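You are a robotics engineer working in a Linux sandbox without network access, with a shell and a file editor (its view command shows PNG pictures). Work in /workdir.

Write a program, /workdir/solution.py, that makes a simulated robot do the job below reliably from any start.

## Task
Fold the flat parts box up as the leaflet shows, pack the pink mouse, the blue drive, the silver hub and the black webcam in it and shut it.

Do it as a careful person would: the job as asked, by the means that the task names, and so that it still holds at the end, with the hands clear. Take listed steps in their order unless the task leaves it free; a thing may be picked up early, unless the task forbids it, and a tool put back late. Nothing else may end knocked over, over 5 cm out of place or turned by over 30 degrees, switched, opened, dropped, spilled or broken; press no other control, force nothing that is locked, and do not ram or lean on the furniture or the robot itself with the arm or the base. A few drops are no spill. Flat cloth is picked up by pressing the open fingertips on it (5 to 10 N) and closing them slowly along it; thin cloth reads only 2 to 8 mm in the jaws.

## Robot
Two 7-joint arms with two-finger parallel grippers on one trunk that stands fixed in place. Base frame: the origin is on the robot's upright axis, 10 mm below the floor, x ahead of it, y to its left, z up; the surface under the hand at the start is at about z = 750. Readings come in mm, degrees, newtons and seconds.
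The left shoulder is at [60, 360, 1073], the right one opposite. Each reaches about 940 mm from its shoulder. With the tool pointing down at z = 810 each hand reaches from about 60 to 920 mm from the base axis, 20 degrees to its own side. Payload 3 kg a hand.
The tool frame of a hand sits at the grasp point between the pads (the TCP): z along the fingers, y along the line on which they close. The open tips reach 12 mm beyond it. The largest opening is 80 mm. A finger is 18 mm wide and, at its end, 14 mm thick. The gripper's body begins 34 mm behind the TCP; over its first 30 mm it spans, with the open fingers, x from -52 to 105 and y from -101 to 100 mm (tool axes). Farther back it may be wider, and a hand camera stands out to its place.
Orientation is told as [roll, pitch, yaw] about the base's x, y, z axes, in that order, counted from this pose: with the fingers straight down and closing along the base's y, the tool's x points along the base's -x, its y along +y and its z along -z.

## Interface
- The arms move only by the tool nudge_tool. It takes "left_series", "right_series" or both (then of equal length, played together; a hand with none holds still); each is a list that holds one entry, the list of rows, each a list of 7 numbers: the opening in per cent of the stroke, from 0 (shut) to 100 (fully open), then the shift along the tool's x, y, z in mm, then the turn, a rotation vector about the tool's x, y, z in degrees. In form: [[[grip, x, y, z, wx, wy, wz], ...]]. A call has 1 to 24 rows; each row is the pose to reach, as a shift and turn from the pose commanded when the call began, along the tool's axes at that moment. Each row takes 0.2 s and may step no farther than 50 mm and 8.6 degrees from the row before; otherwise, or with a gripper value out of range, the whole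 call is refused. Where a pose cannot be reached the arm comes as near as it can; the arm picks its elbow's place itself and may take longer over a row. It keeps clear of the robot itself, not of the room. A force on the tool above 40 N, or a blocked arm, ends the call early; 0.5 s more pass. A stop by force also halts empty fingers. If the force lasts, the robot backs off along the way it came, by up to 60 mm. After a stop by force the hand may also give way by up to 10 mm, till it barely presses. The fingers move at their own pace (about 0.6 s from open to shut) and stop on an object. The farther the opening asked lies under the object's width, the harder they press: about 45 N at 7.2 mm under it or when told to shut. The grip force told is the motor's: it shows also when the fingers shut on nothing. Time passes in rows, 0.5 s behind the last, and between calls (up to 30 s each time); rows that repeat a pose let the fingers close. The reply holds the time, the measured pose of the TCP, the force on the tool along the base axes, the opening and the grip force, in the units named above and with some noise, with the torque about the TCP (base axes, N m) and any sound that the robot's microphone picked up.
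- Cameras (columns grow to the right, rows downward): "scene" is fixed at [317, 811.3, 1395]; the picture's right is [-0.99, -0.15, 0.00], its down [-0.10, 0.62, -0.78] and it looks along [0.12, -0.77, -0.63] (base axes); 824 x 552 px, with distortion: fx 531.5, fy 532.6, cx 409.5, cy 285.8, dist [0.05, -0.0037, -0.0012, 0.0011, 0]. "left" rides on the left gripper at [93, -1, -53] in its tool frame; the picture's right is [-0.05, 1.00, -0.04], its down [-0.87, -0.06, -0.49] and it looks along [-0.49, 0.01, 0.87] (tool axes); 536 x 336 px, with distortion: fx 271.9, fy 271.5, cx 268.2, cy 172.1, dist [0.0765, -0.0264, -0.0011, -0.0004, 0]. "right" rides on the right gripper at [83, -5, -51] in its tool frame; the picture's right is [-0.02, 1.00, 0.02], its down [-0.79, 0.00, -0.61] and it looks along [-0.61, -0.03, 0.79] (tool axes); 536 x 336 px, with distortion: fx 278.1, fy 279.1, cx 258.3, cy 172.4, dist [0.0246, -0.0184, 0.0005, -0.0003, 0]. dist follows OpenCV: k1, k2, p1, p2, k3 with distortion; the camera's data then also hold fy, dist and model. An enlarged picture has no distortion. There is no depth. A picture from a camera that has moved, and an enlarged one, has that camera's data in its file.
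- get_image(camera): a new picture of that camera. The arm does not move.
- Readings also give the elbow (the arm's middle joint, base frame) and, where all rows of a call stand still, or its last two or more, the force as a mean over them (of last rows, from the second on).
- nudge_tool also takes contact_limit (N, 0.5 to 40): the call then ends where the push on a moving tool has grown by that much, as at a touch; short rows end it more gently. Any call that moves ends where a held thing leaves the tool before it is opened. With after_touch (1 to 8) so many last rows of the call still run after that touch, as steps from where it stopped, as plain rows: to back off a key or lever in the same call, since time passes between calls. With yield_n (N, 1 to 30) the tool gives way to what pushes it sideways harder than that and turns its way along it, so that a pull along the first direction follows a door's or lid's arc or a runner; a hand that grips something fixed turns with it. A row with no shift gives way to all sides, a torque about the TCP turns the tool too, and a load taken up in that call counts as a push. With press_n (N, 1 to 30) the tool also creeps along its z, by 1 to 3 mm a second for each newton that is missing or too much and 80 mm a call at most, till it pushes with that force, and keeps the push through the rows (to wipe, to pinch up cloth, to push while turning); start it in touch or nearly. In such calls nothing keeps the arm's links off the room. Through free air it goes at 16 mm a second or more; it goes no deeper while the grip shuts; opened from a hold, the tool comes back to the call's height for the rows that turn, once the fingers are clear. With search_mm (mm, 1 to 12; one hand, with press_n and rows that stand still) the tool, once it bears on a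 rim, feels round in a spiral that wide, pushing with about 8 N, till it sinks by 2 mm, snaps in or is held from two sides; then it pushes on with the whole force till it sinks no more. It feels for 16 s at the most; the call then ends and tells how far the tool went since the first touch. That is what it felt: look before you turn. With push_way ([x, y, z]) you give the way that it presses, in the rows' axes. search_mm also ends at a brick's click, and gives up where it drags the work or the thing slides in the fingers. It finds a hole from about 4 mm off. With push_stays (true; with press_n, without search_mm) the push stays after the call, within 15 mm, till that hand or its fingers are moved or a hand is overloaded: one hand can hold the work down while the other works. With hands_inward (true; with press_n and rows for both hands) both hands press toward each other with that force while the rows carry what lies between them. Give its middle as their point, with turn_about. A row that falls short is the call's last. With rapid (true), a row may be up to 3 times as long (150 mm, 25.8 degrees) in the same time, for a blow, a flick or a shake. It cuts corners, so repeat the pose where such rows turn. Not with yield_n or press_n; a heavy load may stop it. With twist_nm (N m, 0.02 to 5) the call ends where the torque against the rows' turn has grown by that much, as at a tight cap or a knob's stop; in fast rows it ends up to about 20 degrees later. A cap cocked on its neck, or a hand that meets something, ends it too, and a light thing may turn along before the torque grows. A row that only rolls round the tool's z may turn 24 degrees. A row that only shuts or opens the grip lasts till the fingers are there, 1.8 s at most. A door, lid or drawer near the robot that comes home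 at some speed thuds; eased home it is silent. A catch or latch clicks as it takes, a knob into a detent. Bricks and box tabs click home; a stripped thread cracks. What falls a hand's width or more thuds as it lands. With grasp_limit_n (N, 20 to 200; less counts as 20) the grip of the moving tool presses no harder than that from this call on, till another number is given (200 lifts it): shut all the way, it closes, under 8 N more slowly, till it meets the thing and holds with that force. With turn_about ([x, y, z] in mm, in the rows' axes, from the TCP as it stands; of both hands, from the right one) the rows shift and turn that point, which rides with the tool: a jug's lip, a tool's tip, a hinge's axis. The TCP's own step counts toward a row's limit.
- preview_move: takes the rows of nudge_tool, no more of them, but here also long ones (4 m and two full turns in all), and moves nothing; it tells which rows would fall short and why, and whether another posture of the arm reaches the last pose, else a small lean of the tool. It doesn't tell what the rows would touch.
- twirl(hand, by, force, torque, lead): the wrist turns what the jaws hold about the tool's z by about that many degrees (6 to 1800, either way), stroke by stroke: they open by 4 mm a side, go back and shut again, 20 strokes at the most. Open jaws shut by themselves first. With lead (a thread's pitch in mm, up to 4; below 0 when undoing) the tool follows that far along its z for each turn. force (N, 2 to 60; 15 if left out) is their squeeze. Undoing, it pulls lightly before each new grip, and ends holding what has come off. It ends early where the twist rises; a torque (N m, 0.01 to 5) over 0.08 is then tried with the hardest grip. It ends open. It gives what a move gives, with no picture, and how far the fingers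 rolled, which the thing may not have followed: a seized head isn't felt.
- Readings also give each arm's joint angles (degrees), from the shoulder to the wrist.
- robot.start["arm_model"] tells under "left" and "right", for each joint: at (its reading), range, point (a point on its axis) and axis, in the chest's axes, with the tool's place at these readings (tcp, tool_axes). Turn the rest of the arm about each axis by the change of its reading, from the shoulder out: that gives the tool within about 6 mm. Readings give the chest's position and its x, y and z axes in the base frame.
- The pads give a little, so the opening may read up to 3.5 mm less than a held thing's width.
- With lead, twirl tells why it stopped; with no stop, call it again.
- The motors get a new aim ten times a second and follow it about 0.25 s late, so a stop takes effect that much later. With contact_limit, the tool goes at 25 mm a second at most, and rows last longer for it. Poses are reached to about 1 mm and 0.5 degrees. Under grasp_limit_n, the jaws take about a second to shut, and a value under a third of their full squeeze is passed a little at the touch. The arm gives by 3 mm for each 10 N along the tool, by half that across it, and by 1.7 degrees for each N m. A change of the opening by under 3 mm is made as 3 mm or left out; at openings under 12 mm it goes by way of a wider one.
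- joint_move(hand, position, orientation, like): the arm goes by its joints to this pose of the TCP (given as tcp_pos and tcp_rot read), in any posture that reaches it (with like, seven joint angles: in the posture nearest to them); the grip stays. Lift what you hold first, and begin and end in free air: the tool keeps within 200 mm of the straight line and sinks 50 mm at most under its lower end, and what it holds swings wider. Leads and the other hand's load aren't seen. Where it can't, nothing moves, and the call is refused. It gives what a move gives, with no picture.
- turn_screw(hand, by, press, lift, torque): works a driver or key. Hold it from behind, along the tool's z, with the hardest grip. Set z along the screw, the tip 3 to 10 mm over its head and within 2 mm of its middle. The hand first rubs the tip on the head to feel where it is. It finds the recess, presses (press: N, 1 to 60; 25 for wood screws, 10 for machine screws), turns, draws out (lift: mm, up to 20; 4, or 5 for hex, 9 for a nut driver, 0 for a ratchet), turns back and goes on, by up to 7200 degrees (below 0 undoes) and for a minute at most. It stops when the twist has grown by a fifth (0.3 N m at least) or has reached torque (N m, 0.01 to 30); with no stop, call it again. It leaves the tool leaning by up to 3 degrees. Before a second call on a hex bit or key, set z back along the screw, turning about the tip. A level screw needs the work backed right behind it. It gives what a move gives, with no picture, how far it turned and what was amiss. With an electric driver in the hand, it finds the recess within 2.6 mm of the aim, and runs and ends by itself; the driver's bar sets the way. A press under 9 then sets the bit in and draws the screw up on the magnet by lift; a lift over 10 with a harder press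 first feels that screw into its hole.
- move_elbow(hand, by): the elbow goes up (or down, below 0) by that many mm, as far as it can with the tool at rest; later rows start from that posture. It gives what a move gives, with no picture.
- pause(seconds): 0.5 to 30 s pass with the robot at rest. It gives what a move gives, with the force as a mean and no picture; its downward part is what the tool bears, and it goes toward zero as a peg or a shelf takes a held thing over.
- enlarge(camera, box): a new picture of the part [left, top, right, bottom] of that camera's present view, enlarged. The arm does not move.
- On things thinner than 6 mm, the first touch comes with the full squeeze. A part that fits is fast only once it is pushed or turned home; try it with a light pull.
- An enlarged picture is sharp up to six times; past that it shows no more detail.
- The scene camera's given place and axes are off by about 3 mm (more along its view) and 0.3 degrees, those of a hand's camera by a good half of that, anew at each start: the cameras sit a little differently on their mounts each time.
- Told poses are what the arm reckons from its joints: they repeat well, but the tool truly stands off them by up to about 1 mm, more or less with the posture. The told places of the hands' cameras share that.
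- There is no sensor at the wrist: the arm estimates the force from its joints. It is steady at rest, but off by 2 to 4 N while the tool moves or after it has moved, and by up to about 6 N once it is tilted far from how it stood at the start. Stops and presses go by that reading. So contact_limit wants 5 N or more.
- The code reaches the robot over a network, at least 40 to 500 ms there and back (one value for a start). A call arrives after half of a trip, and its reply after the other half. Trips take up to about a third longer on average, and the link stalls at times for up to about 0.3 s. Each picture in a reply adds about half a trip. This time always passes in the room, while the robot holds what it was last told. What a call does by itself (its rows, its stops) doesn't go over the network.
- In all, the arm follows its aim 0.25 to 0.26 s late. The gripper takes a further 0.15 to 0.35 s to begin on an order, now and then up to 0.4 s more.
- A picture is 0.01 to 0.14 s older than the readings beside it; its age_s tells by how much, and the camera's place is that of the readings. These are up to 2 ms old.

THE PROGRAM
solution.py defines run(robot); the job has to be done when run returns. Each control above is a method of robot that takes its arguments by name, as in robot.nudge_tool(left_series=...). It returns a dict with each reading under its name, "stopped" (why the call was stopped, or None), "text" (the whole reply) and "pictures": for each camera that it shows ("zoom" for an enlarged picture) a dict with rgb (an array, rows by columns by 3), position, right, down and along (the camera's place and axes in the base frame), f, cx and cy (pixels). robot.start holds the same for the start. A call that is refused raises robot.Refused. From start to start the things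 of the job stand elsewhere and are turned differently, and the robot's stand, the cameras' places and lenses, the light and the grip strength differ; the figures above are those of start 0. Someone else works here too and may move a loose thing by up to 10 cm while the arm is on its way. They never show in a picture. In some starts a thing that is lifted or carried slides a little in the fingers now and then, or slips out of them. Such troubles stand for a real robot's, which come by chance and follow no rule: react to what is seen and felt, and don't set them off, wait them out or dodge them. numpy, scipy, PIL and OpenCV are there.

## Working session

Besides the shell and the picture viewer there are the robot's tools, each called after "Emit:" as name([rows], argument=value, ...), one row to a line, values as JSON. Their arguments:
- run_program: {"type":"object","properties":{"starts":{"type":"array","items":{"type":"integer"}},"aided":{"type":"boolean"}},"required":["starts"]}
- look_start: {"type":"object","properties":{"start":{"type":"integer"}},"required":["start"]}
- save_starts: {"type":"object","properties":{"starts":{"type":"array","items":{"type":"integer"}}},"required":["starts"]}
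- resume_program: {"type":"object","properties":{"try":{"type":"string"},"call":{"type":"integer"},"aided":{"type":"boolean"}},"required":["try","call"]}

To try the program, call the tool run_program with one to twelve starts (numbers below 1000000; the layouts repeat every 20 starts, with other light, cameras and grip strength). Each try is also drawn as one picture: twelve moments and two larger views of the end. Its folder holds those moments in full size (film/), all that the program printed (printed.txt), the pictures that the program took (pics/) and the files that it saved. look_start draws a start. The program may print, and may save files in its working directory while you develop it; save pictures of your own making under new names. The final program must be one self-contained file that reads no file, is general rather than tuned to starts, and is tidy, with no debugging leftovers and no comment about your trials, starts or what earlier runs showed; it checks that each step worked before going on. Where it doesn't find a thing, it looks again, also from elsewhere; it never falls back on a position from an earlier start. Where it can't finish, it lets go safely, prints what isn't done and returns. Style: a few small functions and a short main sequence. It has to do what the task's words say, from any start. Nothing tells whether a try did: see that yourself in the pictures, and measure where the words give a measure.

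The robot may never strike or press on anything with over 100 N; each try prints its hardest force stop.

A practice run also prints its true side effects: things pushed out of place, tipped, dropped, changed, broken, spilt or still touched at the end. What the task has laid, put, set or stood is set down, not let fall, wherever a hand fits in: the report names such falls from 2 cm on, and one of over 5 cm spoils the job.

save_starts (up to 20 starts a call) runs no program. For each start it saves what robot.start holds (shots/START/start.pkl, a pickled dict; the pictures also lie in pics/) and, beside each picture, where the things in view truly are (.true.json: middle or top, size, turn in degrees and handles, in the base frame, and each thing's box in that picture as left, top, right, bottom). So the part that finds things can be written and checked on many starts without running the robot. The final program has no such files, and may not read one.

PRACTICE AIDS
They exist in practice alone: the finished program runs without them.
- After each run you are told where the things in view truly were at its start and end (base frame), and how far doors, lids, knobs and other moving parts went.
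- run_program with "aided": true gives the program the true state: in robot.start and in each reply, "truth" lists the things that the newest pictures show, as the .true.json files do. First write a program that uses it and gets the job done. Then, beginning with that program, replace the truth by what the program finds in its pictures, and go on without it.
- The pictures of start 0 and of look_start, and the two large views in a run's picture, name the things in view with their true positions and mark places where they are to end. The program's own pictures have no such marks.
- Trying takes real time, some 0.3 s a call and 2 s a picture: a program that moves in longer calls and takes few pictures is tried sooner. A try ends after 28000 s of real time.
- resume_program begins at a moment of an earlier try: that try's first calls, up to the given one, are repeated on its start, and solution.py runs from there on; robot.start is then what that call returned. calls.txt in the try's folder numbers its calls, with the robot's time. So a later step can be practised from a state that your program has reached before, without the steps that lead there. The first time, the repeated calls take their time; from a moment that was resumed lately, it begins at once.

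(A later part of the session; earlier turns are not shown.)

Emit:
run_program(starts=[41,43,44,45,47,48,50,51,54,56], aided=true)

```text
start 41: the program ran to its end; ended at 1458 s after 870 calls; force stops 0; side effects: none; picture: runs/110_start41/film.png
truly, at the start (base frame, mm): flat parts box middle [618.0, 72.0, 736.0], turned 11.0 degrees; pink mouse middle [644.0, -190.0, 749.0], turned 68.0 degrees; flat parts box inside top [618.0, 73.0, 738.0], turned 11.0 degrees; blue drive middle [450.0, -144.0, 744.0], turned -64.0 degrees; silver hub middle [668.0, -310.0, 744.0], turned -136.0 degrees; black webcam middle [473.0, -292.0, 747.0], turned -49.0 degrees; flat parts box left side middle [496.0, 48.0, 736.0], turned to 0.0 degrees (shut 90.0, open 0.0); flat parts box left back ear middle [477.0, 150.0, 736.0], turned to 0.0 degrees (shut 90.0, open 0.0); flat parts box left front ear middle [517.0, -57.0, 736.0], turned to -0.0 degrees (shut 90.0, open 0.0); flat parts box back wall middle [598.0, 174.0, 736.0], turned to -0.0 degrees (shut 90.0, open 0.0); flat parts box left lid wing middle [467.0, 252.0, 736.0], turned to 0.0 degrees (shut 90.0, open 0.0); flat parts box front wall middle [638.0, -31.0, 736.0], turned to -0.0 degrees (shut 90.0, open 0.0); flat parts box wall top middle [643.0, -56.0, 736.0], turned to -0.0 degrees (shut 90.0, open 0.0); flat parts box lid middle [579.0, 271.0, 736.0], turned to 0.0 degrees (shut 90.0, open 0.0); flat parts box inner wall middle [648.0, -81.0, 736.0], turned to 0.0 degrees (shut 90.0, open 0.0); flat parts box right side middle [740.0, 95.0, 736.0], turned to 0.0 degrees (shut 90.0, open 0.0)
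truly, at the end (base frame, mm): flat parts box back wall middle [547.0, 201.0, 759.0], turned to 87.0 degrees (shut 90.0, open 0.0)
truly, parts that move: flat parts box left side turns from 90 (shut) to 0 (open) degrees: 0 at the start, 0 to 159 on the way, 90 at the end; flat parts box left back ear turns from 90 (shut) to 0 (open) degrees: 0 at the start, -67.5 to 141.4 on the way, 89.4 at the end; flat parts box left front ear turns from 90 (shut) to 0 (open) degrees: -0 at the start, -63.7 to 166.7 on the way, 89.6 at the end; flat parts box back wall turns from 90 (shut) to 0 (open) degrees: -0 at the start, -1.5 to 90.6 on the way, 87 at the end; flat parts box left lid wing turns from 90 (shut) to 0 (open) degrees: 0 at the start, 0 to 153 on the way, 89.5 at the end; flat parts box front wall turns from 90 (shut) to 0 (open) degrees: -0 at the start, -0.1 to 90.6 on the way, 89.3 at the end; flat parts box wall top turns from 90 (shut) to 0 (open) degrees: -0 at the start, -0 to 98.4 on the way, 89.1 at the end; flat parts box lid turns from 90 (shut) to 0 (open) degrees: 0 at the start, -2.1 to 91.9 on the way, 91 at the end
@830 shut bw=87 f=88 lbe=89 l=91 e1,1 
@870 end

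start 43: the program ran to its end; ended at 1509 s after 915 calls; force stops 1, the hardest at 40 N; side effects: none; picture: runs/110_start43/film.png
truly, at the start (base frame, mm): flat parts box middle [506.0, 78.0, 740.0], turned 26.0 degrees; flat parts box inside top [505.0, 80.0, 741.0], turned 26.0 degrees; blue drive middle [548.0, -223.0, 747.0], turned -169.0 degrees; black webcam middle [394.0, -160.0, 752.0], turned 155.0 degrees; flat parts box right side middle [618.0, 132.0, 740.0], turned to 0.0 degrees (shut 90.0, open 0.0); flat parts box right back ear middle [573.0, 225.0, 740.0], turned to 0.0 degrees (shut 90.0, open 0.0); flat parts box right front ear middle [664.0, 35.0, 740.0], turned to -0.0 degrees (shut 90.0, open 0.0); flat parts box back wall middle [461.0, 172.0, 740.0], turned to -0.0 degrees (shut 90.0, open 0.0); flat parts box front wall middle [551.0, -16.0, 740.0], turned to -0.0 degrees (shut 90.0, open 0.0); flat parts box wall top middle [562.0, -39.0, 740.0], turned to -0.0 degrees (shut 90.0, open 0.0); flat parts box right lid wing middle [520.0, 314.0, 740.0], turned to 0.0 degrees (shut 90.0, open 0.0); flat parts box inner wall middle [573.0, -62.0, 740.0], turned to 0.0 degrees (shut 90.0, open 0.0); flat parts box lid middle [419.0, 262.0, 740.0], turned to -0.0 degrees (shut 90.0, open 0.0); flat parts box left side middle [394.0, 25.0, 740.0], turned to 0.0 degrees (shut 90.0, open 0.0); flat parts box left back ear middle [350.0, 118.0, 740.0], turned to 0.0 degrees (shut 90.0, open 0.0); box leaflet middle [860.0, -70.0, 871.0], turned -106.0 degrees
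truly, at the end (base frame, mm): flat parts box middle [521.0, 132.0, 740.0], turned -13.0 degrees; flat parts box back wall middle [540.0, 212.0, 763.0], turned to 87.1 degrees (shut 90.0, open 0.0); flat parts box left lid wing middle [429.0, 158.0, 769.0], turned to 94.2 degrees (shut 90.0, open 0.0)
truly, parts that move: flat parts box right side turns from 90 (shut) to 0 (open) degrees: 0 at the start, 0 to 162.8 on the way, 90.1 at the end; flat parts box right back ear turns from 90 (shut) to 0 (open) degrees: 0 at the start, -78.2 to 163.5 on the way, 87.5 at the end; flat parts box right front ear turns from 90 (shut) to 0 (open) degrees: -0 at the start, -77.9 to 138 on the way, 89.6 at the end; flat parts box back wall turns from 90 (shut) to 0 (open) degrees: -0 at the start, -1.4 to 90.6 on the way, 87.1 at the end; flat parts box front wall turns from 90 (shut) to 0 (open) degrees: -0 at the start, -0.2 to 90.7 on the way, 89.3 at the end; flat parts box wall top turns from 90 (shut) to 0 (open) degrees: -0 at the start, -0 to 98.5 on the way, 90.8 at the end; flat parts box right lid wing turns from 90 (shut) to 0 (open) degrees: 0 at the start, 0 to 159.7 on the way, 91.4 at the end; flat parts box inner wall turns from 90 (shut) to 0 (open) degrees: 0 at the start, 0 to 109.1 on the way, 88.2 at the end
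@29 crease_panel rs rs=71 e3:0,1:14,2:14,2:30,2:71 #65 roll_edge 40 N  R 
@338 raise_front_ fw=22 rs=90 e3,1,1 #355 raise_fro slip R 
@779 pack bd ebd(0,1,-1),2,pm(-1,1,-88),bd>30(-0,0,0),bd(-0,0,0),2,pm(-2,1,-85),bd(1,-2,2) #790 carry_in slip R(blue drive is not in the fingers) 
@837 pack bw ebw(2,1,-1),2,pm(-1,2,-85),bd(-1,-3,-1),sh(-1,2,-2),bw>21(4,-1,2),bw(4,-1,-1),2,pm(-2,1,-86),bd(-1,-3,-1),sh(-1,2,-2),bw>8(-4,3,-2) #847 carry_in slip R(ack webcam is not in the fingers) 
@876 shut bw=87 f=87 lbe=89 l=92 e2,1 
@915 end

start 44: the program ran to its end; ended at 1076 s after 604 calls; force stops 3, the hardest at 45 N; side effects: none; picture: runs/110_start44/film.png
truly, at the start (base frame, mm): flat parts box middle [688.0, 201.0, 740.0], turned -8.0 degrees; pink mouse middle [567.0, -206.0, 755.0], turned 26.0 degrees; flat parts box inside top [688.0, 202.0, 742.0], turned -8.0 degrees; blue drive middle [813.0, -132.0, 747.0], turned 157.0 degrees; silver hub middle [558.0, -102.0, 748.0], turned -19.0 degrees; black webcam middle [678.0, -19.0, 751.0], turned -13.0 degrees; flat parts box left side middle [565.0, 218.0, 740.0], turned to 0.0 degrees (shut 90.0, open 0.0); flat parts box left back ear middle [580.0, 321.0, 740.0], turned to 0.0 degrees (shut 90.0, open 0.0); flat parts box back wall middle [703.0, 304.0, 740.0], turned to -0.0 degrees (shut 90.0, open 0.0); flat parts box left front ear middle [550.0, 112.0, 740.0], turned to -0.0 degrees (shut 90.0, open 0.0); flat parts box front wall middle [673.0, 97.0, 740.0], turned to -0.0 degrees (shut 90.0, open 0.0); flat parts box left lid wing middle [604.0, 421.0, 740.0], turned to 0.0 degrees (shut 90.0, open 0.0); flat parts box lid middle [717.0, 402.0, 740.0], turned to 0.0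 degrees (shut 90.0, open 0.0); flat parts box wall top middle [669.0, 72.0, 740.0], turned to -0.0 degrees (shut 90.0, open 0.0); flat parts box right side middle [811.0, 183.0, 740.0], turned to 0.0 degrees (shut 90.0, open 0.0); flat parts box right back ear middle [825.0, 286.0, 740.0], turned to 0.0 degrees (shut 90.0, open 0.0)
truly, at the end (base frame, mm): flat parts box middle [660.0, 237.0, 740.0], turned -16.0 degrees; flat parts box inside top [660.0, 239.0, 742.0], turned -16.0 degrees; blue drive middle [813.0, -132.0, 747.0], turned 157.0 degrees; silver hub middle [558.0, -102.0, 748.0], turned -19.0 degrees; black webcam middle [678.0, -19.0, 751.0], turned -13.0 degrees; flat parts box inner wall middle [635.0, 150.0, 797.0], turned to 28.3 degrees (shut 90.0, open 0.0); flat parts box wall top middle [630.0, 133.0, 779.0], turned to 57.2 degrees (shut 90.0, open 0.0); flat parts box right back ear middle [755.0, 293.0, 762.0], turned to 86.6 degrees (shut 90.0, open 0.0); flat parts box front wall middle [633.0, 145.0, 758.0], turned to 52.1 degrees (shut 90.0, open 0.0); flat parts box left front ear middle [568.0, 181.0, 762.0], turned to 88.9 degrees (shut 90.0, open 0.0); flat parts box right side middle [757.0, 209.0, 763.0], turned to 90.4 degrees (shut 90.0, open 0.0); flat parts box right front ear middle [708.0, 141.0, 763.0], turned to 87.6 degrees (shut 90.0, open 0.0); flat parts box left side middle [562.0, 265.0, 763.0], turned to 91.0 degrees (shut 90.0, open 0.0); flat parts box back wall middle [688.0, 337.0, 740.0], turned to -0.0 degrees (shut 90.0, open 0.0); flat parts box left back ear middle [609.0, 335.0, 762.0], turned to 86.3 degrees (shut 90.0, open 0.0); flat parts box right lid wing middle [826.0, 404.0, 741.0], turned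 to 1.3 degrees (shut 90.0, open 0.0)
truly, parts that move: flat parts box left side turns from 90 (shut) to 0 (open) degrees: 0 at the start, 0 to 158.8 on the way, 91 at the end; flat parts box left back ear turns from 90 (shut) to 0 (open) degrees: 0 at the start, -66.9 to 138.7 on the way, 86.3 at the end; flat parts box back wall turns from 90 (shut) to 0 (open) degrees: -0 at the start, -1.5 to 2.6 on the way, -0 at the end; flat parts box left front ear turns from 90 (shut) to 0 (open) degrees: -0 at the start, -63.1 to 167 on the way, 88.9 at the end; flat parts box front wall turns from 90 (shut) to 0 (open) degrees: -0 at the start, -0.7 to 90.8 on the way, 52.1 at the end; flat parts box left lid wing turns from 90 (shut) to 0 (open) degrees: 0 at the start, 0 to 0.1 on the way, 0.1 at the end; flat parts box lid turns from 90 (shut) to 0 (open) degrees: 0 at the start, 0 to 11.3 on the way, -0 at the end; flat parts box wall top turns from 90 (shut) to 0 (open) degrees: -0 at the start, -0 to 98.2 on the way, 57.2 at the end
@158 lift_left_si ls=45 e2,0,1,1,0,2,1,1 R(the left side springs back) R(the left side springs back) R(the left side springs back) 
@270 flatten_side ls lbe=-32 lfe=-31 ls=92 e2,3,3 R(no hand finds room) 
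@481 roll_front_w fw=52 iw=28 wt=57 e2,1fw+52,2fw+52rbe+9,2fw+52rbe+10 #511 rock_home slip R #539 roll_fron 40 N  R #569 roll_fron 45 N  R #600 roll_fron 42 N  R FAIL the right arm stopped in row 2 (right hand): the force on the tool pas
@604 end

start 45: the program ran to its end; ended at 1356 s after 850 calls; force stops 0; side effects: none; picture: runs/110_start45/film.png
truly, at the start (base frame, mm): flat parts box middle [512.0, 245.0, 739.0], turned -13.0 degrees; pink mouse middle [396.0, -223.0, 754.0], turned 66.0 degrees; flat parts box inside top [512.0, 247.0, 741.0], turned -13.0 degrees; blue drive middle [602.0, -51.0, 746.0], turned 83.0 degrees; silver hub middle [564.0, -283.0, 747.0], turned -108.0 degrees; black webcam middle [495.0, -42.0, 750.0], turned -64.0 degrees; flat parts box right side middle [633.0, 218.0, 739.0], turned to 0.0 degrees (shut 90.0, open 0.0); flat parts box right front ear middle [610.0, 114.0, 739.0], turned to -0.0 degrees (shut 90.0, open 0.0); flat parts box front wall middle [489.0, 143.0, 739.0], turned to -0.0 degrees (shut 90.0, open 0.0); flat parts box right back ear middle [656.0, 319.0, 739.0], turned to 0.0 degrees (shut 90.0, open 0.0); flat parts box wall top middle [484.0, 118.0, 739.0], turned to -0.0 degrees (shut 90.0, open 0.0); flat parts box inner wall middle [478.0, 93.0, 739.0], turned to 0.0 degrees (shut 90.0, open 0.0); flat parts box back wall middle [535.0, 347.0, 739.0], turned to -0.0 degrees (shut 90.0, open 0.0); flat parts box left side middle [391.0, 272.0, 739.0], turned to -0.0 degrees (shut 90.0, open 0.0); flat parts box right lid wing middle [669.0, 421.0, 739.0], turned to 0.0 degrees (shut 90.0, open 0.0); flat parts box left front ear middle [368.0, 168.0, 739.0],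 turned to -0.0 degrees (shut 90.0, open 0.0)
truly, at the end (base frame, mm): flat parts box inside top [531.0, 142.0, 741.0], turned -14.0 degrees; flat parts box back wall middle [551.0, 220.0, 762.0], turned to 87.4 degrees (shut 90.0, open 0.0)
truly, parts that move: flat parts box right side turns from 90 (shut) to 0 (open) degrees: 0 at the start, 0 to 163.1 on the way, 90.3 at the end; flat parts box right front ear turns from 90 (shut) to 0 (open) degrees: -0 at the start, -78.8 to 139.1 on the way, 89.6 at the end; flat parts box front wall turns from 90 (shut) to 0 (open) degrees: -0 at the start, -0.1 to 90.9 on the way, 89.3 at the end; flat parts box right back ear turns from 90 (shut) to 0 (open) degrees: 0 at the start, -78.8 to 163.4 on the way, 87.5 at the end; flat parts box wall top turns from 90 (shut) to 0 (open) degrees: -0 at the start, -0 to 98.1 on the way, 89.3 at the end; flat parts box inner wall turns from 90 (shut) to 0 (open) degrees: 0 at the start, 0 to 109.7 on the way, 89.8 at the end; flat parts box back wall turns from 90 (shut) to 0 (open) degrees: -0 at the start, -1.4 to 90.6 on the way, 87.4 at the end; flat parts box left side turns from 90 (shut) to 0 (open) degrees: -0 at the start, -0 to 159.6 on the way, 90.4 at the end
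@754 pack sh esh(-1,-0,0),1,pm(-3,2,-86),bd(-2,3,0),sh>38(-1,0,0),sh(-1,-2,0),1,pm(-1,2,-86),bd(-1,3,0),sh(-1,0,1) #764 carry_in slip R(silver hub is not in the fingers) 
@811 shut bw=87 f=84 lbe=89 l=95 e1,2 
@850 end

start 47: the program ran to its end; ended at 1523 s after 952 calls; force stops 6, the hardest at 47 N; side effects: none; picture: runs/110_start47/film.png
truly, at the start (base frame, mm): flat parts box middle [435.0, 172.0, 733.0], turned 6.0 degrees; pink mouse middle [452.0, -118.0, 746.0], turned 38.0 degrees; flat parts box inside top [435.0, 173.0, 734.0], turned 6.0 degrees; blue drive middle [638.0, -223.0, 739.0], turned 153.0 degrees; silver hub middle [618.0, -53.0, 740.0], turned -163.0 degrees; black webcam middle [361.0, -118.0, 745.0], turned 58.0 degrees; box leaflet middle [795.0, 184.0, 864.0], turned -86.0 degrees; flat parts box right side middle [558.0, 184.0, 733.0], turned to 0.0 degrees (shut 90.0, open 0.0); flat parts box right back ear middle [548.0, 287.0, 733.0], turned to 0.0 degrees (shut 90.0, open 0.0); flat parts box right front ear middle [569.0, 78.0, 733.0], turned to -0.0 degrees (shut 90.0, open 0.0); flat parts box right lid wing middle [528.0, 388.0, 733.0], turned to 0.0 degrees (shut 90.0, open 0.0); flat parts box back wall middle [424.0, 275.0, 733.0], turned to -0.0 degrees (shut 90.0, open 0.0); flat parts box front wall middle [445.0, 68.0, 733.0], turned to -0.0 degrees (shut 90.0, open 0.0); flat parts box wall top middle [448.0, 42.0, 733.0], turned to -0.0 degrees (shut 90.0, open 0.0); flat parts box inner wall middle [451.0, 17.0, 733.0], turned to 0.0 degrees (shut 90.0, open 0.0); flat parts box lid middle [414.0, 374.0, 733.0], turned to 0.0 degrees (shut 90.0, open 0.0)
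truly, at the end (base frame, mm): flat parts box middle [442.0, 221.0, 733.0], turned -9.0 degrees; pink mouse middle [390.0, 212.0, 749.0], turned 33.0 degrees; flat parts box inside top [442.0, 223.0, 734.0], turned -9.0 degrees; blue drive middle [427.0, 273.0, 742.0], turned 171.0 degrees; silver hub middle [503.0, 234.0, 743.0], turned -72.0 degrees; black webcam middle [461.0, 194.0, 748.0], turned 125.0 degrees; flat parts box lid flap middle [461.0, 338.0, 937.0], turned to -2.8 degrees (shut 90.0, open 0.0); flat parts box lid middle [461.0, 334.0, 843.0], turned to 39.8 degrees (shut 90.0, open 0.0); flat parts box right lid wing middle [553.0, 302.0, 846.0], turned to 91.1 degrees (shut 90.0, open 0.0); flat parts box left lid wing middle [362.0, 333.0, 846.0], turned to 90.6 degrees (shut 90.0, open 0.0); flat parts box wall top middle [429.0, 144.0, 778.0], turned to 89.5 degrees (shut 90.0, open 0.0); flat parts box inner wall middle [430.0, 148.0, 756.0], turned to 89.6 degrees (shut 90.0, open 0.0); flat parts box front wall middle [429.0, 141.0, 755.0], turned to 89.3 degrees (shut 90.0, open 0.0); flat parts box back wall middle [458.0, 317.0, 750.0], turned to 48.2 degrees (shut 90.0, open 0.0); flat parts box right back ear middle [530.0, 287.0, 755.0], turned to 87.8 degrees (shut 90.0, open 0.0); flat parts box left back ear middle [380.0, 312.0, 755.0], turned to 87.0 degrees (shut 90.0, open 0.0)
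truly, parts that move: flat parts box right side turns from 90 (shut) to 0 (open) degrees: 0 at the start, 0 to 163 on the way, 90.2 at the end; flat parts box right back ear turns from 90 (shut) to 0 (open) degrees: 0 at the start, -78.8 to 161.6 on the way, 87.8 at the end; flat parts box right front ear turns from 90 (shut) to 0 (open) degrees: -0 at the start, -78.7 to 138.4 on the way, 89.6 at the end; flat parts box right lid wing turns from 90 (shut) to 0 (open) degrees: 0 at the start, 0 to 162.2 on the way, 91.1 at the end; flat parts box back wall turns from 90 (shut) to 0 (open) degrees: -0 at the start, -1.5 to 90.6 on the way, 48.2 at the end; flat parts box front wall turns from 90 (shut) to 0 (open) degrees: -0 at the start, -0.1 to 90.7 on the way, 89.3 at the end; flat parts box wall top turns from 90 (shut) to 0 (open) degrees: -0 at the start, -0 to 98.1 on the way, 89.5 at the end; flat parts box inner wall turns from 90 (shut) to 0 (open) degrees: 0 at the start, 0 to 107.6 on the way, 89.6 at the end
@188 flatten_side ls lbe=-32 lfe=-31 ls=92 e2,2,2 #209 flatten_s 40 N  R 
@854 shut bw=48 f=-3 l=40 e1,1,1l-8f+69,1l-18f+69 #882 tuck_flap 40 N  R #883 rise 40 N  #913 tuck_flap 47 N  R #914 rise right hand out of reach, approached as f #932 swing_lid 45 N  R #950 swing_lid 45 N  R FAIL the left arm stopped in row 20 (left hand): the force on the tool pass
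@952 end

start 48: the program ran to its end; ended at 1354 s after 873 calls; force stops 1, the hardest at 40 N; side effects: none; picture: runs/110_start48/film.png
truly, at the start (base frame, mm): flat parts box middle [523.0, 68.0, 740.0], turned -2.0 degrees; pink mouse middle [435.0, -171.0, 755.0], turned -10.0 degrees; flat parts box inside top [523.0, 70.0, 741.0], turned -2.0 degrees; blue drive middle [351.0, -318.0, 747.0], turned -82.0 degrees; silver hub middle [607.0, -319.0, 747.0], turned 142.0 degrees; black webcam middle [309.0, -136.0, 752.0], turned -48.0 degrees; box leaflet middle [819.0, 76.0, 871.0], turned -94.0 degrees; flat parts box right back ear middle [650.0, 167.0, 740.0], turned to 0.0 degrees (shut 90.0, open 0.0); flat parts box right side middle [647.0, 64.0, 740.0], turned to 0.0 degrees (shut 90.0, open 0.0); flat parts box back wall middle [527.0, 172.0, 740.0], turned to -0.0 degrees (shut 90.0, open 0.0); flat parts box right lid wing middle [644.0, 270.0, 740.0], turned to 0.0 degrees (shut 90.0, open 0.0); flat parts box right front ear middle [643.0, -43.0, 740.0], turned to -0.0 degrees (shut 90.0, open 0.0); flat parts box lid middle [530.0, 271.0, 740.0], turned to 0.0 degrees (shut 90.0, open 0.0); flat parts box front wall middle [519.0, -36.0, 740.0], turned to -0.0 degrees (shut 90.0, open 0.0); flat parts box wall top middle [518.0, -62.0, 740.0], turned to -0.0 degrees (shut 90.0, open 0.0); flat parts box inner wall middle [517.0, -87.0, 740.0], turned to 0.0 degrees (shut 90.0, open 0.0)
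truly, at the end (base frame, mm): flat parts box middle [413.0, 147.0, 740.0], turned 8.0 degrees; pink mouse middle [435.0, -171.0, 755.0], turned -10.0 degrees; blue drive middle [351.0, -318.0, 747.0], turned -82.0 degrees; silver hub middle [607.0, -319.0, 747.0], turned 142.0 degrees; black webcam middle [309.0, -136.0, 752.0], turned -48.0 degrees; flat parts box right lid wing middle [486.0, 359.0, 781.0], turned to 73.3 degrees (shut 90.0, open 0.0); flat parts box lid middle [385.0, 346.0, 764.0], turned to -0.8 degrees (shut 90.0, open 0.0); flat parts box lid flap middle [373.0, 437.0, 782.0], turned to 1.0 degrees (shut 90.0, open 0.0); flat parts box right back ear middle [477.0, 236.0, 762.0], turned to 87.2 degrees (shut 90.0, open 0.0); flat parts box back wall middle [399.0, 249.0, 745.0], turned to 11.8 degrees (shut 90.0, open 0.0); flat parts box left lid wing middle [272.0, 333.0, 764.0], turned to 0.3 degrees (shut 90.0, open 0.0); flat parts box right side middle [514.0, 160.0, 763.0], turned to 90.3 degrees (shut 90.0, open 0.0); flat parts box left back ear middle [326.0, 215.0, 763.0], turned to 85.8 degrees (shut 90.0, open 0.0); flat parts box left side middle [312.0, 133.0, 763.0], turned to 89.4 degrees (shut 90.0, open 0.0); flat parts box inner wall middle [423.0, 73.0, 763.0], turned to 90.9 degrees (shut 90.0, open 0.0); flat parts box front wall middle [424.0, 65.0, 763.0], turned to 89.3 degrees (shut 90.0, open 0.0)
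truly, parts that move: flat parts box right back ear turns from 90 (shut) to 0 (open) degrees: 0 at the start, -78.8 to 162.5 on the way, 87.2 at the end; flat parts box right side turns from 90 (shut) to 0 (open) degrees: 0 at the start, 0 to 162.9 on the way, 90.3 at the end; flat parts box back wall turns from 90 (shut) to 0 (open) degrees: -0 at the start, -1.5 to 78.8 on the way, 11.8 at the end; flat parts box right lid wing turns from 90 (shut) to 0 (open) degrees: 0 at the start, 0 to 132.6 on the way, 73.3 at the end; flat parts box right front ear turns from 90 (shut) to 0 (open) degrees: -0 at the start, -78.7 to 137.8 on the way, 89.6 at the end; flat parts box lid turns from 90 (shut) to 0 (open) degrees: 0 at the start, -2.5 to 11.2 on the way, -0.8 at the end; flat parts box front wall turns from 90 (shut) to 0 (open) degrees: -0 at the start, -0.3 to 90.6 on the way, 89.3 at the end; flat parts box wall top turns from 90 (shut) to 0 (open) degrees: -0 at the start, -0 to 98.3 on the way, 88.2 at the end
@38 crease_panel rs rs=61 e3:0,2:0,2:12,3:13,3:14,2:16,3:33,3:61 #101 roll_edge 40 N  R 
@555 crease_panel rw bw=12 rw=73 e4:1,1:1,2:1,5:0,5:0,1:0,3:0,1:2,2:4,3:3,1:4,3:19,2:45,2:66 R(the right wing does not stay up) #849 roll_edge left hand out of reach, approached as fa R(the left arm does not reach) #870 roll_edge left hand out of reach, approached as fa R(the left arm does not reach) R(no hand finds room) R(no hand finds room) R(no hand finds room) R(no hand finds room) R(no hand finds room) R(no han
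@873 end

start 50: the program ran to its end; ended at 766 s after 430 calls; force stops 0; side effects: none; picture: runs/110_start50/film.png
truly, at the start (base frame, mm): flat parts box middle [521.0, 248.0, 749.0], turned 30.0 degrees; pink mouse middle [505.0, -234.0, 763.0], turned -170.0 degrees; flat parts box inside top [520.0, 249.0, 751.0], turned 30.0 degrees; blue drive middle [659.0, -190.0, 756.0], turned -14.0 degrees; silver hub middle [554.0, -19.0, 757.0], turned 27.0 degrees; black webcam middle [678.0, 35.0, 762.0], turned -118.0 degrees; flat parts box left side middle [414.0, 185.0, 749.0], turned to 0.0 degrees (shut 90.0, open 0.0); flat parts box back wall middle [468.0, 338.0, 749.0], turned to -0.0 degrees (shut 90.0, open 0.0); flat parts box left back ear middle [362.0, 274.0, 749.0], turned to 0.0 degrees (shut 90.0, open 0.0); flat parts box front wall middle [574.0, 158.0, 749.0], turned to -0.0 degrees (shut 90.0, open 0.0); flat parts box left front ear middle [468.0, 93.0, 749.0], turned to -0.0 degrees (shut 90.0, open 0.0); flat parts box wall top middle [587.0, 136.0, 749.0], turned to -0.0 degrees (shut 90.0, open 0.0); flat parts box inner wall middle [600.0, 114.0, 749.0], turned to 0.0 degrees (shut 90.0, open 0.0); flat parts box right side middle [628.0, 311.0, 749.0], turned to 0.0 degrees (shut 90.0, open 0.0); flat parts box lid middle [418.0, 423.0, 749.0], turned to -0.0 degrees (shut 90.0, open 0.0); flat parts box left lid wing middle [318.0, 368.0, 749.0], turned to 0.0 degrees (shut 90.0, open 0.0)
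truly, at the end (base frame, mm): flat parts box middle [638.0, -282.0, 759.0], turned 5.0 degrees; pink mouse middle [500.0, -235.0, 763.0], turned -170.0 degrees; flat parts box inside top [638.0, -281.0, 761.0], turned 5.0 degrees; silver hub middle [554.0, -19.0, 757.0], turned 27.0 degrees; black webcam middle [679.0, 35.0, 762.0], turned -118.0 degrees; flat parts box left side middle [537.0, -294.0, 779.0], turned to 90.4 degrees (shut 90.0, open 0.0); flat parts box left front ear middle [573.0, -369.0, 772.0], turned to 88.7 degrees (shut 90.0, open 0.0); flat parts box inner wall middle [646.0, -379.0, 808.0], turned to 27.4 degrees (shut 90.0, open 0.0); flat parts box left back ear middle [555.0, -212.0, 786.0], turned to 86.1 degrees (shut 90.0, open 0.0); flat parts box wall top middle [648.0, -394.0, 788.0], turned to 56.9 degrees (shut 90.0, open 0.0); flat parts box front wall middle [647.0, -379.0, 768.0], turned to 50.5 degrees (shut 90.0, open 0.0); flat parts box right front ear middle [718.0, -356.0, 777.0], turned to 87.5 degrees (shut 90.0, open 0.0); flat parts box back wall middle [628.0, -179.0, 767.0], turned to -1.5 degrees (shut 90.0, open 0.0); flat parts box left lid wing middle [505.0, -88.0, 769.0], turned to 0.4 degrees (shut 90.0, open 0.0)
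truly, parts that move: flat parts box left side turns from 90 (shut) to 0 (open) degrees: 0 at the start, 0 to 159.7 on the way, 90.4 at the end; flat parts box back wall turns from 90 (shut) to 0 (open) degrees: -0 at the start, -1.5 to 2.6 on the way, -1.5 at the end; flat parts box left back ear turns from 90 (shut) to 0 (open) degrees: 0 at the start, -69.8 to 138 on the way, 86.1 at the end; flat parts box front wall turns from 90 (shut) to 0 (open) degrees: -0 at the start, -0.3 to 90.8 on the way, 50.5 at the end; flat parts box left front ear turns from 90 (shut) to 0 (open) degrees: -0 at the start, -66.1 to 167.7 on the way, 88.7 at the end; flat parts box wall top turns from 90 (shut) to 0 (open) degrees: -0 at the start, -0 to 98.1 on the way, 56.9 at the end; flat parts box inner wall turns from 90 (shut) to 0 (open) degrees: 0 at the start, 0 to 57.9 on the way, 27.4 at the end; flat parts box right side turns from 90 (shut) to 0 (open) degrees: 0 at the start, 0 to 162.6 on the way, 90.4 at the end
@351 roll_front_w fw=50 iw=27 wt=57 e2 #381 rock_home slip R #384 stand_by slip R R(the box is nowhere to be seen) R(the box is nowhere to be seen) FAIL the box is nowhere to be seen
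@430 end

start 51: the program ran to its end; ended at 1385 s after 832 calls; force stops 0; side effects: none; picture: runs/110_start51/film.png
truly, at the start (base frame, mm): flat parts box middle [573.0, 190.0, 733.0], turned 10.0 degrees; pink mouse middle [528.0, -129.0, 747.0], turned -86.0 degrees; flat parts box inside top [573.0, 192.0, 735.0], turned 10.0 degrees; blue drive middle [747.0, -191.0, 740.0], turned -134.0 degrees; silver hub middle [471.0, -184.0, 741.0], turned 165.0 degrees; black webcam middle [502.0, -36.0, 744.0], turned -43.0 degrees; flat parts box back wall middle [555.0, 293.0, 733.0], turned to -0.0 degrees (shut 90.0, open 0.0); flat parts box right back ear middle [677.0, 313.0, 733.0], turned to 0.0 degrees (shut 90.0, open 0.0); flat parts box right side middle [695.0, 211.0, 733.0], turned to 0.0 degrees (shut 90.0, open 0.0); flat parts box lid middle [538.0, 390.0, 733.0], turned to 0.0 degrees (shut 90.0, open 0.0); flat parts box right lid wing middle [650.0, 413.0, 733.0], turned to 0.0 degrees (shut 90.0, open 0.0); flat parts box front wall middle [591.0, 87.0, 733.0], turned to -0.0 degrees (shut 90.0, open 0.0); flat parts box right front ear middle [714.0, 106.0, 733.0], turned to -0.0 degrees (shut 90.0, open 0.0); box leaflet middle [883.0, 232.0, 864.0], turned -80.0 degrees; flat parts box left back ear middle [433.0, 271.0, 733.0], turned to 0.0 degrees (shut 90.0, open 0.0); flat parts box left side middle [451.0, 168.0, 733.0], turned to 0.0 degrees (shut 90.0, open 0.0)
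truly, at the end (base frame, mm): flat parts box inside top [511.0, 106.0, 735.0], turned -7.0 degrees; flat parts box left back ear middle [445.0, 191.0, 755.0], turned to 89.4 degrees (shut 90.0, open 0.0); flat parts box back wall middle [521.0, 186.0, 756.0], turned to 87.2 degrees (shut 90.0, open 0.0)
truly, parts that move: flat parts box back wall turns from 90 (shut) to 0 (open) degrees: -0 at the start, -1.4 to 90.6 on the way, 87.2 at the end; flat parts box right back ear turns from 90 (shut) to 0 (open) degrees: 0 at the start, -78.8 to 167.1 on the way, 88.2 at the end; flat parts box right side turns from 90 (shut) to 0 (open) degrees: 0 at the start, 0 to 162.9 on the way, 90.5 at the end; flat parts box lid turns from 90 (shut) to 0 (open) degrees: 0 at the start, -3 to 93.4 on the way, 93.4 at the end; flat parts box right lid wing turns from 90 (shut) to 0 (open) degrees: 0 at the start, 0 to 155.8 on the way, 88.8 at the end; flat parts box front wall turns from 90 (shut) to 0 (open) degrees: -0 at the start, -0.5 to 90.8 on the way, 89.4 at the end; flat parts box right front ear turns from 90 (shut) to 0 (open) degrees: -0 at the start, -78.7 to 138.3 on the way, 89.6 at the end; flat parts box left back ear turns from 90 (shut) to 0 (open) degrees: 0 at the start, -68.6 to 137.7 on the way, 89.4 at the end
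@793 shut bw=87 f=86 lbe=89 l=93 e1,2 
@832 end

start 54: the program ran to its end; ended at 1493 s after 874 calls; force stops 1, the hardest at 47 N; side effects: none; picture: runs/110_start54/film.png
truly, at the start (base frame, mm): flat parts box middle [458.0, 160.0, 745.0], turned -8.0 degrees; pink mouse middle [379.0, -285.0, 759.0], turned -151.0 degrees; flat parts box inside top [459.0, 162.0, 746.0], turned -8.0 degrees; blue drive middle [465.0, -179.0, 752.0], turned 73.0 degrees; silver hub middle [340.0, -162.0, 752.0], turned 83.0 degrees; black webcam middle [654.0, -156.0, 756.0], turned 141.0 degrees; flat parts box right side middle [581.0, 143.0, 745.0], turned to 0.0 degrees (shut 90.0, open 0.0); flat parts box back wall middle [473.0, 263.0, 745.0], turned to -0.0 degrees (shut 90.0, open 0.0); flat parts box front wall middle [444.0, 57.0, 745.0], turned to -0.0 degrees (shut 90.0, open 0.0); flat parts box right back ear middle [596.0, 246.0, 745.0], turned to 0.0 degrees (shut 90.0, open 0.0); flat parts box wall top middle [440.0, 31.0, 745.0], turned to -0.0 degrees (shut 90.0, open 0.0); flat parts box right front ear middle [566.0, 37.0, 745.0], turned to -0.0 degrees (shut 90.0, open 0.0); flat parts box left side middle [335.0, 177.0, 745.0], turned to 0.0 degrees (shut 90.0, open 0.0); flat parts box inner wall middle [437.0, 6.0, 745.0], turned to 0.0 degrees (shut 90.0, open 0.0); flat parts box left back ear middle [350.0, 280.0, 745.0], turned to 0.0 degrees (shut 90.0, open 0.0); flat parts box left front ear middle [321.0, 72.0, 745.0], turned to -0.0 degrees (shut 90.0, open 0.0)
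truly, at the end (base frame, mm): flat parts box inside top [434.0, 295.0, 746.0], turned -7.0 degrees; flat parts box back wall middle [443.0, 375.0, 768.0], turned to 87.4 degrees (shut 90.0, open 0.0); flat parts box left back ear middle [367.0, 380.0, 767.0], turned to 89.4 degrees (shut 90.0, open 0.0); flat parts box lid middle [434.0, 300.0, 787.0], turned to 95.1 degrees (shut 90.0, open 0.0); flat parts box left lid wing middle [339.0, 309.0, 769.0], turned to 93.2 degrees (shut 90.0, open 0.0); flat parts box left side middle [333.0, 305.0, 768.0], turned to 90.0 degrees (shut 90.0, open 0.0); flat parts box right lid wing middle [530.0, 286.0, 769.0], turned to 89.8 degrees (shut 90.0, open 0.0); flat parts box right side middle [534.0, 281.0, 768.0], turned to 90.0 degrees (shut 90.0, open 0.0); flat parts box wall top middle [424.0, 215.0, 790.0], turned to 88.6 degrees (shut 90.0, open 0.0); flat parts box lid flap middle [425.0, 223.0, 765.0], turned to 84.5 degrees (shut 90.0, open 0.0); flat parts box inner wall middle [424.0, 219.0, 768.0], turned to 90.5 degrees (shut 90.0, open 0.0); flat parts box front wall middle [424.0, 212.0, 768.0], turned to 89.3 degrees (shut 90.0, open 0.0)
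truly, parts that move: flat parts box right side turns from 90 (shut) to 0 (open) degrees: 0 at the start, 0 to 162.6 on the way, 90 at the end; flat parts box back wall turns from 90 (shut) to 0 (open) degrees: -0 at the start, -1.4 to 90.6 on the way, 87.4 at the end; flat parts box front wall turns from 90 (shut) to 0 (open) degrees: -0 at the start, -0.2 to 90.6 on the way, 89.3 at the end; flat parts box right back ear turns from 90 (shut) to 0 (open) degrees: 0 at the start, -77.5 to 166.9 on the way, 89.4 at the end; flat parts box wall top turns from 90 (shut) to 0 (open) degrees: -0 at the start, -0 to 98.4 on the way, 88.6 at the end; flat parts box right front ear turns from 90 (shut) to 0 (open) degrees: -0 at the start, -77.3 to 139 on the way, 89.6 at the end; flat parts box left side turns from 90 (shut) to 0 (open) degrees: 0 at the start, 0 to 158.2 on the way, 90 at the end; flat parts box inner wall turns from 90 (shut) to 0 (open) degrees: 0 at the start, 0 to 108.7 on the way, 90.5 at the end
@124 lift_left_si ls=44 e1,4,1,1,1 R(the left side springs back) #163 take_hold slip R 
@585 crease_panel lw lw=94 e3:0,2:16,2:40,2:94 #624 roll_edge 47 N  R 
@834 shut bw=87 f=84 lbe=89 l=95 e1,1 
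@874 end

start 56: the program ran to its end; ended at 322 s after 210 calls; force stops 0; side effects: none; picture: runs/110_start56/film.png
truly, at the start (base frame, mm): flat parts box middle [560.0, 222.0, 746.0], turned 36.0 degrees; pink mouse middle [633.0, -204.0, 759.0], turned -68.0 degrees; flat parts box inside top [559.0, 223.0, 747.0], turned 36.0 degrees; blue drive middle [522.0, -35.0, 753.0], turned -16.0 degrees; silver hub middle [666.0, -88.0, 754.0], turned 84.0 degrees; black webcam middle [490.0, -149.0, 757.0], turned -169.0 degrees; flat parts box right back ear middle [601.0, 378.0, 746.0], turned to 0.0 degrees (shut 90.0, open 0.0); flat parts box back wall middle [500.0, 307.0, 746.0], turned to -0.0 degrees (shut 90.0, open 0.0); flat parts box right side middle [661.0, 294.0, 746.0], turned to 0.0 degrees (shut 90.0, open 0.0); flat parts box right lid wing middle [533.0, 456.0, 746.0], turned to 0.0 degrees (shut 90.0, open 0.0); flat parts box lid middle [442.0, 387.0, 746.0], turned to 0.0 degrees (shut 90.0, open 0.0); flat parts box left back ear middle [399.0, 234.0, 746.0], turned to 0.0 degrees (shut 90.0, open 0.0); flat parts box front wall middle [621.0, 137.0, 746.0], turned to -0.0 degrees (shut 90.0, open 0.0); flat parts box right front ear middle [723.0, 207.0, 746.0], turned to -0.0 degrees (shut 90.0, open 0.0); flat parts box left side middle [459.0, 150.0, 746.0], turned to 0.0 degrees (shut 90.0, open 0.0); flat parts box left lid wing middle [347.0, 323.0, 746.0], turned to 0.0 degrees (shut 90.0, open 0.0)
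truly, at the end (base frame, mm): flat parts box middle [475.0, 214.0, 746.0], turned 2.0 degrees; flat parts box inside top [475.0, 216.0, 747.0], turned 2.0 degrees; silver hub middle [666.0, -88.0, 754.0], turned 84.0 degrees; black webcam middle [490.0, -149.0, 757.0], turned -169.0 degrees; flat parts box left side middle [351.0, 210.0, 746.0], turned to 0.3 degrees (shut 90.0, open 0.0); flat parts box left back ear middle [348.0, 314.0, 747.0], turned to 1.2 degrees (shut 90.0, open 0.0); flat parts box left front ear middle [355.0, 103.0, 746.0], turned to 0.4 degrees (shut 90.0, open 0.0); flat parts box front wall middle [479.0, 110.0, 746.0], turned to 0.4 degrees (shut 90.0, open 0.0); flat parts box back wall middle [471.0, 319.0, 746.0], turned to -0.0 degrees (shut 90.0, open 0.0); flat parts box wall top middle [480.0, 84.0, 746.0], turned to 0.0 degrees (shut 90.0, open 0.0); flat parts box inner wall middle [480.0, 59.0, 746.0], turned to 0.0 degrees (shut 90.0, open 0.0); flat parts box left lid wing middle [354.0, 416.0, 746.0], turned to 0.4 degrees (shut 90.0, open 0.0); flat parts box right side middle [588.0, 218.0, 765.0], turned to 58.3 degrees (shut 90.0, open 0.0); flat parts box lid middle [468.0, 417.0, 746.0], turned to 0.0 degrees (shut 90.0, open 0.0); flat parts box right back ear middle [585.0, 322.0, 765.0], turned to -0.1 degrees (shut 90.0, open 0.0); flat parts box right front ear middle [592.0, 112.0, 765.0], turned to -0.0 degrees (shut 90.0, open 0.0)
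truly, parts that move: flat parts box right back ear turns from 90 (shut) to 0 (open) degrees: 0 at the start, -0.1 to 0 on the way, -0.1 at the end; flat parts box back wall turns from 90 (shut) to 0 (open) degrees: -0 at the start, -0 to 2.6 on the way, -0 at the end; flat parts box right side turns from 90 (shut) to 0 (open) degrees: 0 at the start, 0 to 107.7 on the way, 58.3 at the end; flat parts box right lid wing turns from 90 (shut) to 0 (open) degrees: 0 at the start, 0 to 0 on the way, 0 at the end; flat parts box lid turns from 90 (shut) to 0 (open) degrees: 0 at the start, 0 to 8.1 on the way, 0 at the end; flat parts box left back ear turns from 90 (shut) to 0 (open) degrees: 0 at the start, 0 to 2.8 on the way, 1.2 at the end; flat parts box front wall turns from 90 (shut) to 0 (open) degrees: -0 at the start, -0 to 0.5 on the way, 0.4 at the end; flat parts box right front ear turns from 90 (shut) to 0 (open) degrees: -0 at the start, -0 to -0 on the way, -0 at the end
@122 lift_left_si e2rs+58,2!rs+61,2rs+55,2,2,2,1 R(right side is not in the fingers) R(right side is not in the fingers) R(the left side springs back) R(the left side springs back) FAIL the left side springs back
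@210 end
```

```bash
cd /workdir
dev/lg 110 56 110 210 'views\|way' | grep -v "descend.*,1[0-9][0-9] ln" | sed -n '1,75p' | cut -c1-110
```

```text
#110 reach l 102,45,230 ln0 F2,2,0 g78.7:0N box-23,+1,+0.2
#113 LOOK True {} box-26,+2,+0.2
#116 descend l 101,45,51 ln0 F1,2,3 g34.4:0N box-26,+2,+0.2
#117 descend l 101,45,26 ln0 F0,1,2 g34.4:0N box-26,+2,+0.2
#118 take_hold l 101,45,27 ln0 F0,1,2 g10.4:6N box-21,+2,+0.2 rs=57
#119 take_hold l 101,44,30 ln1 F-2,3,10 g6.9:27N box-17,+3,-0.8 rs=66
#120 place_box l 92,-10,34 ln0 F4,5,17 g2.2:44N box-19,+6,-30.8 rs=88
#121 let_go l 103,46,34 ln0 F-0,4,-0 g32.1:0N box-4,+1,+1.2 rs=63
#122 rise l 101,45,102 ln0 F0,3,0 g32.1:0N box-5,+1,+0.2 rs=58
===== lift_left_si
#123 rise l 101,45,110 ln0 F-0,2,-2 g32.1:0N box-5,+1,+0.2
#124 reach l 101,55,230 ln0 F1,3,-1 g32.1:0N box-5,+1,+0.2
#127 LOOK True {} box-2,-0,-0.3
#130 descend l 101,55,51 ln10 F-1,2,3 g35.0:0N box-2,-0,-0.3
#131 descend l 102,55,26 ln10 F1,2,5 g35.1:0N box-17,-2,+0.7 rs=30
#132 take_hold l 102,55,26 ln10 F0,1,4 g8.3:0N box-29,-4,+1.7
#133 take_hold l 101,55,27 ln10 F-0,0,2 g0.0:32N box-34,-4,+1.7
RETRY lift left side failed: the right side is not in the fingers
#134 let_go l 101,55,26 ln10 F0,1,1 g32.1:0N box-23,-2,+0.7 rs=45
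#135 rise l 102,55,110 ln10 F2,3,-0 g32.1:0N box-23,-2,+0.7
#136 reach l 101,55,230 ln0 F1,2,0 g32.1:0N box-23,-2,+0.7
#139 LOOK False {} box-2,-1,+0.3
#140 reach l 101,55,229 ln0 F1,3,3 g0.0:34N box-2,-1,+0.3
#143 LOOK True {} box-2,-1,+0.2
#146 descend l 101,54,51 ln10 F-0,2,3 g35.0:0N box-2,-1,+0.2
#147 descend l 102,55,26 ln10 F-2,1,5 g35.0:0N box-10,-1,+0.2 rs=30
#148 take_hold l 101,55,26 ln10 F-1,1,5 g9.9:0N box-22,-2,+0.2
#149 take_hold l 101,55,26 ln10 F-0,0,5 g0.0:34N box-28,-3,+0.2
RETRY lift left side failed: the right side is not in the fingers
#150 let_go l 101,55,27 ln10 F-1,0,4 g31.9:0N box-14,-1,-0.8
#151 rise l 101,55,109 ln10 F-0,3,-2 g32.1:0N box-14,-1,-0.8 rs=45
#152 reach l 102,55,230 ln0 F-0,-0,-1 g32.1:0N box-14,-1,-0.8
#155 LOOK True {} box-2,-1,-0.2
#158 descend l 101,55,40 ln10 F0,1,2 g79.7:0N box-2,-1,-0.2
#159 descend l 102,55,14 ln10 F1,1,3 g79.7:0N box-2,-1,-0.2
#160 take_hold l 102,55,27 ln10 F0,1,4 g10.8:8N box-22,-1,-0.2 rs=56
#161 take_hold l 102,55,31 ln10 F-1,2,10 g7.4:26N box-18,+0,-0.2 rs=64
#162 lift_left l 101,63,45 ln25 F1,1,-1 g3.2:7N box-3,+4,+0.8 TILT6 bw=3 lbe=3 l=3 rs=86
#163 reach r -143,-49,110 ln39 F1,-2,4 g79.9:0N box-2,+5,+0.8 TILT5
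#166 descend r -143,-49,71 ln39 F-1,-2,2 g36.3:0N box-2,+5,+0.8 TILT5
#167 descend r -143,-50,46 ln39 F-1,-2,5 g36.3:0N box-2,+5,+0.8 TILT5
#168 lift_left r -122,-42,67 ln39 F-1,-2,3 g0.0:32N box-2,+5,+0.8 TILT5
#169 lift_left r -116,-41,72 ln29 F-1,-0,3 g0.0:32N box-2,+6,+0.8 TILT4
#170 lift_left r -115,-41,72 ln29 F-1,-0,3 g36.0:0N box-1,+6,+0.8 TILT4
#171 lift_left r -133,-42,142 ln29 F-1,-2,1 g36.0:0N box-1,+6,+0.8 TILT4
#172 stand_by r -76,-730,280 ln0 F0,-2,1 g36.0:0N box-2,+6,-0.2 TILT4
#173 lift_left l 103,56,31 ln10 F-0,6,13 g3.4:8N box-2,+2,-0.2 bw=0 l=-0
#174 let_go l 103,56,31 ln10 F1,2,0 g32.1:0N box-5,+2,-0.2 rs=63
#175 rise l 101,55,106 ln10 F1,1,0 g32.1:0N box-7,+1,-0.2 rs=58
#176 rise l 101,55,109 ln10 F1,1,-1 g32.1:0N box-7,+1,-0.2
#177 reach l -116,0,230 ln0 F2,-0,1 g32.1:0N box-7,+1,-0.2
#180 LOOK True {'ls': -5} box-1,+1,-0.0
RETRY lift left side failed: the left side springs back
#181 reach l 102,55,230 ln0 F-1,0,1 g79.9:0N box-1,+1,-0.0
#184 LOOK True {} box-1,-1,-0.0
#187 descend l 102,55,44 ln10 F0,1,4 g79.2:0N box-1,-1,-0.0
#188 descend l 101,55,19 ln10 F0,2,0 g79.2:0N box-1,-1,-0.0
#189 take_hold l 101,55,27 ln10 F-1,2,2 g9.9:7N box-17,+0,-0.0 lbe=1 rs=63
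#190 take_hold l 102,55,31 ln10 F-3,2,12 g3.1:14N box-3,-0,-0.0 rs=86
#191 lift_left l 101,63,44 ln25 F-0,0,1 g2.8:12N box-1,+3,-0.0 TILT11 bw=3 l=8 rs=89
#192 reach r -143,-49,110 ln39 F0,-3,3 g36.0:0N box-2,+4,-0.0 TILT10
#195 descend r -143,-50,71 ln39 F-0,-2,4 g36.0:0N box-2,+4,-0.0 TILT10
#196 descend r -143,-50,47 ln39 F-0,-1,3 g36.0:0N box-2,+4,-0.0 TILT10
#197 lift_left r -122,-42,67 ln38 F-2,-4,2 g0.0:34N box-1,+4,-0.0 TILT9
#198 lift_left r -115,-40,72 ln29 F-1,-2,1 g0.0:34N box-1,+5,-0.0 TILT9
#199 lift_left r -115,-41,72 ln29 F-2,-1,1 g36.0:0N box-1,+5,-0.0 TILT9
#200 lift_left r -132,-42,143 ln29 F-0,-3,1 g36.0:0N box-1,+5,-0.0 TILT9 l=6
#201 stand_by r -68,-733,280 ln0 F-1,-0,1 g36.0:0N box-2,+5,-0.0 TILT9
#202 lift_left l 103,56,30 ln10 F-0,5,12 g2.8:12N bw=0 l=-0
#203 let_go l 103,56,30 ln10 F1,2,2 g31.6:0N box-5,+1,-0.0 rs=62
#204 rise l 101,55,105 ln10 F2,1,-1 g31.6:0N box-7,-0,-0.0 rs=58
#205 rise l 102,55,111 ln10 F2,2,-1 g31.6:0N box-7,-0,-0.0
#206 stand_by l -31,307,280 ln0 F2,0,1 g31.6:0N box-7,-0,-0.0
#207 reach r -115,0,230 ln0 F1,-3,1 g36.0:0N box-7,-0,-0.0
#210 LOOK True {'ls': 2} 
```

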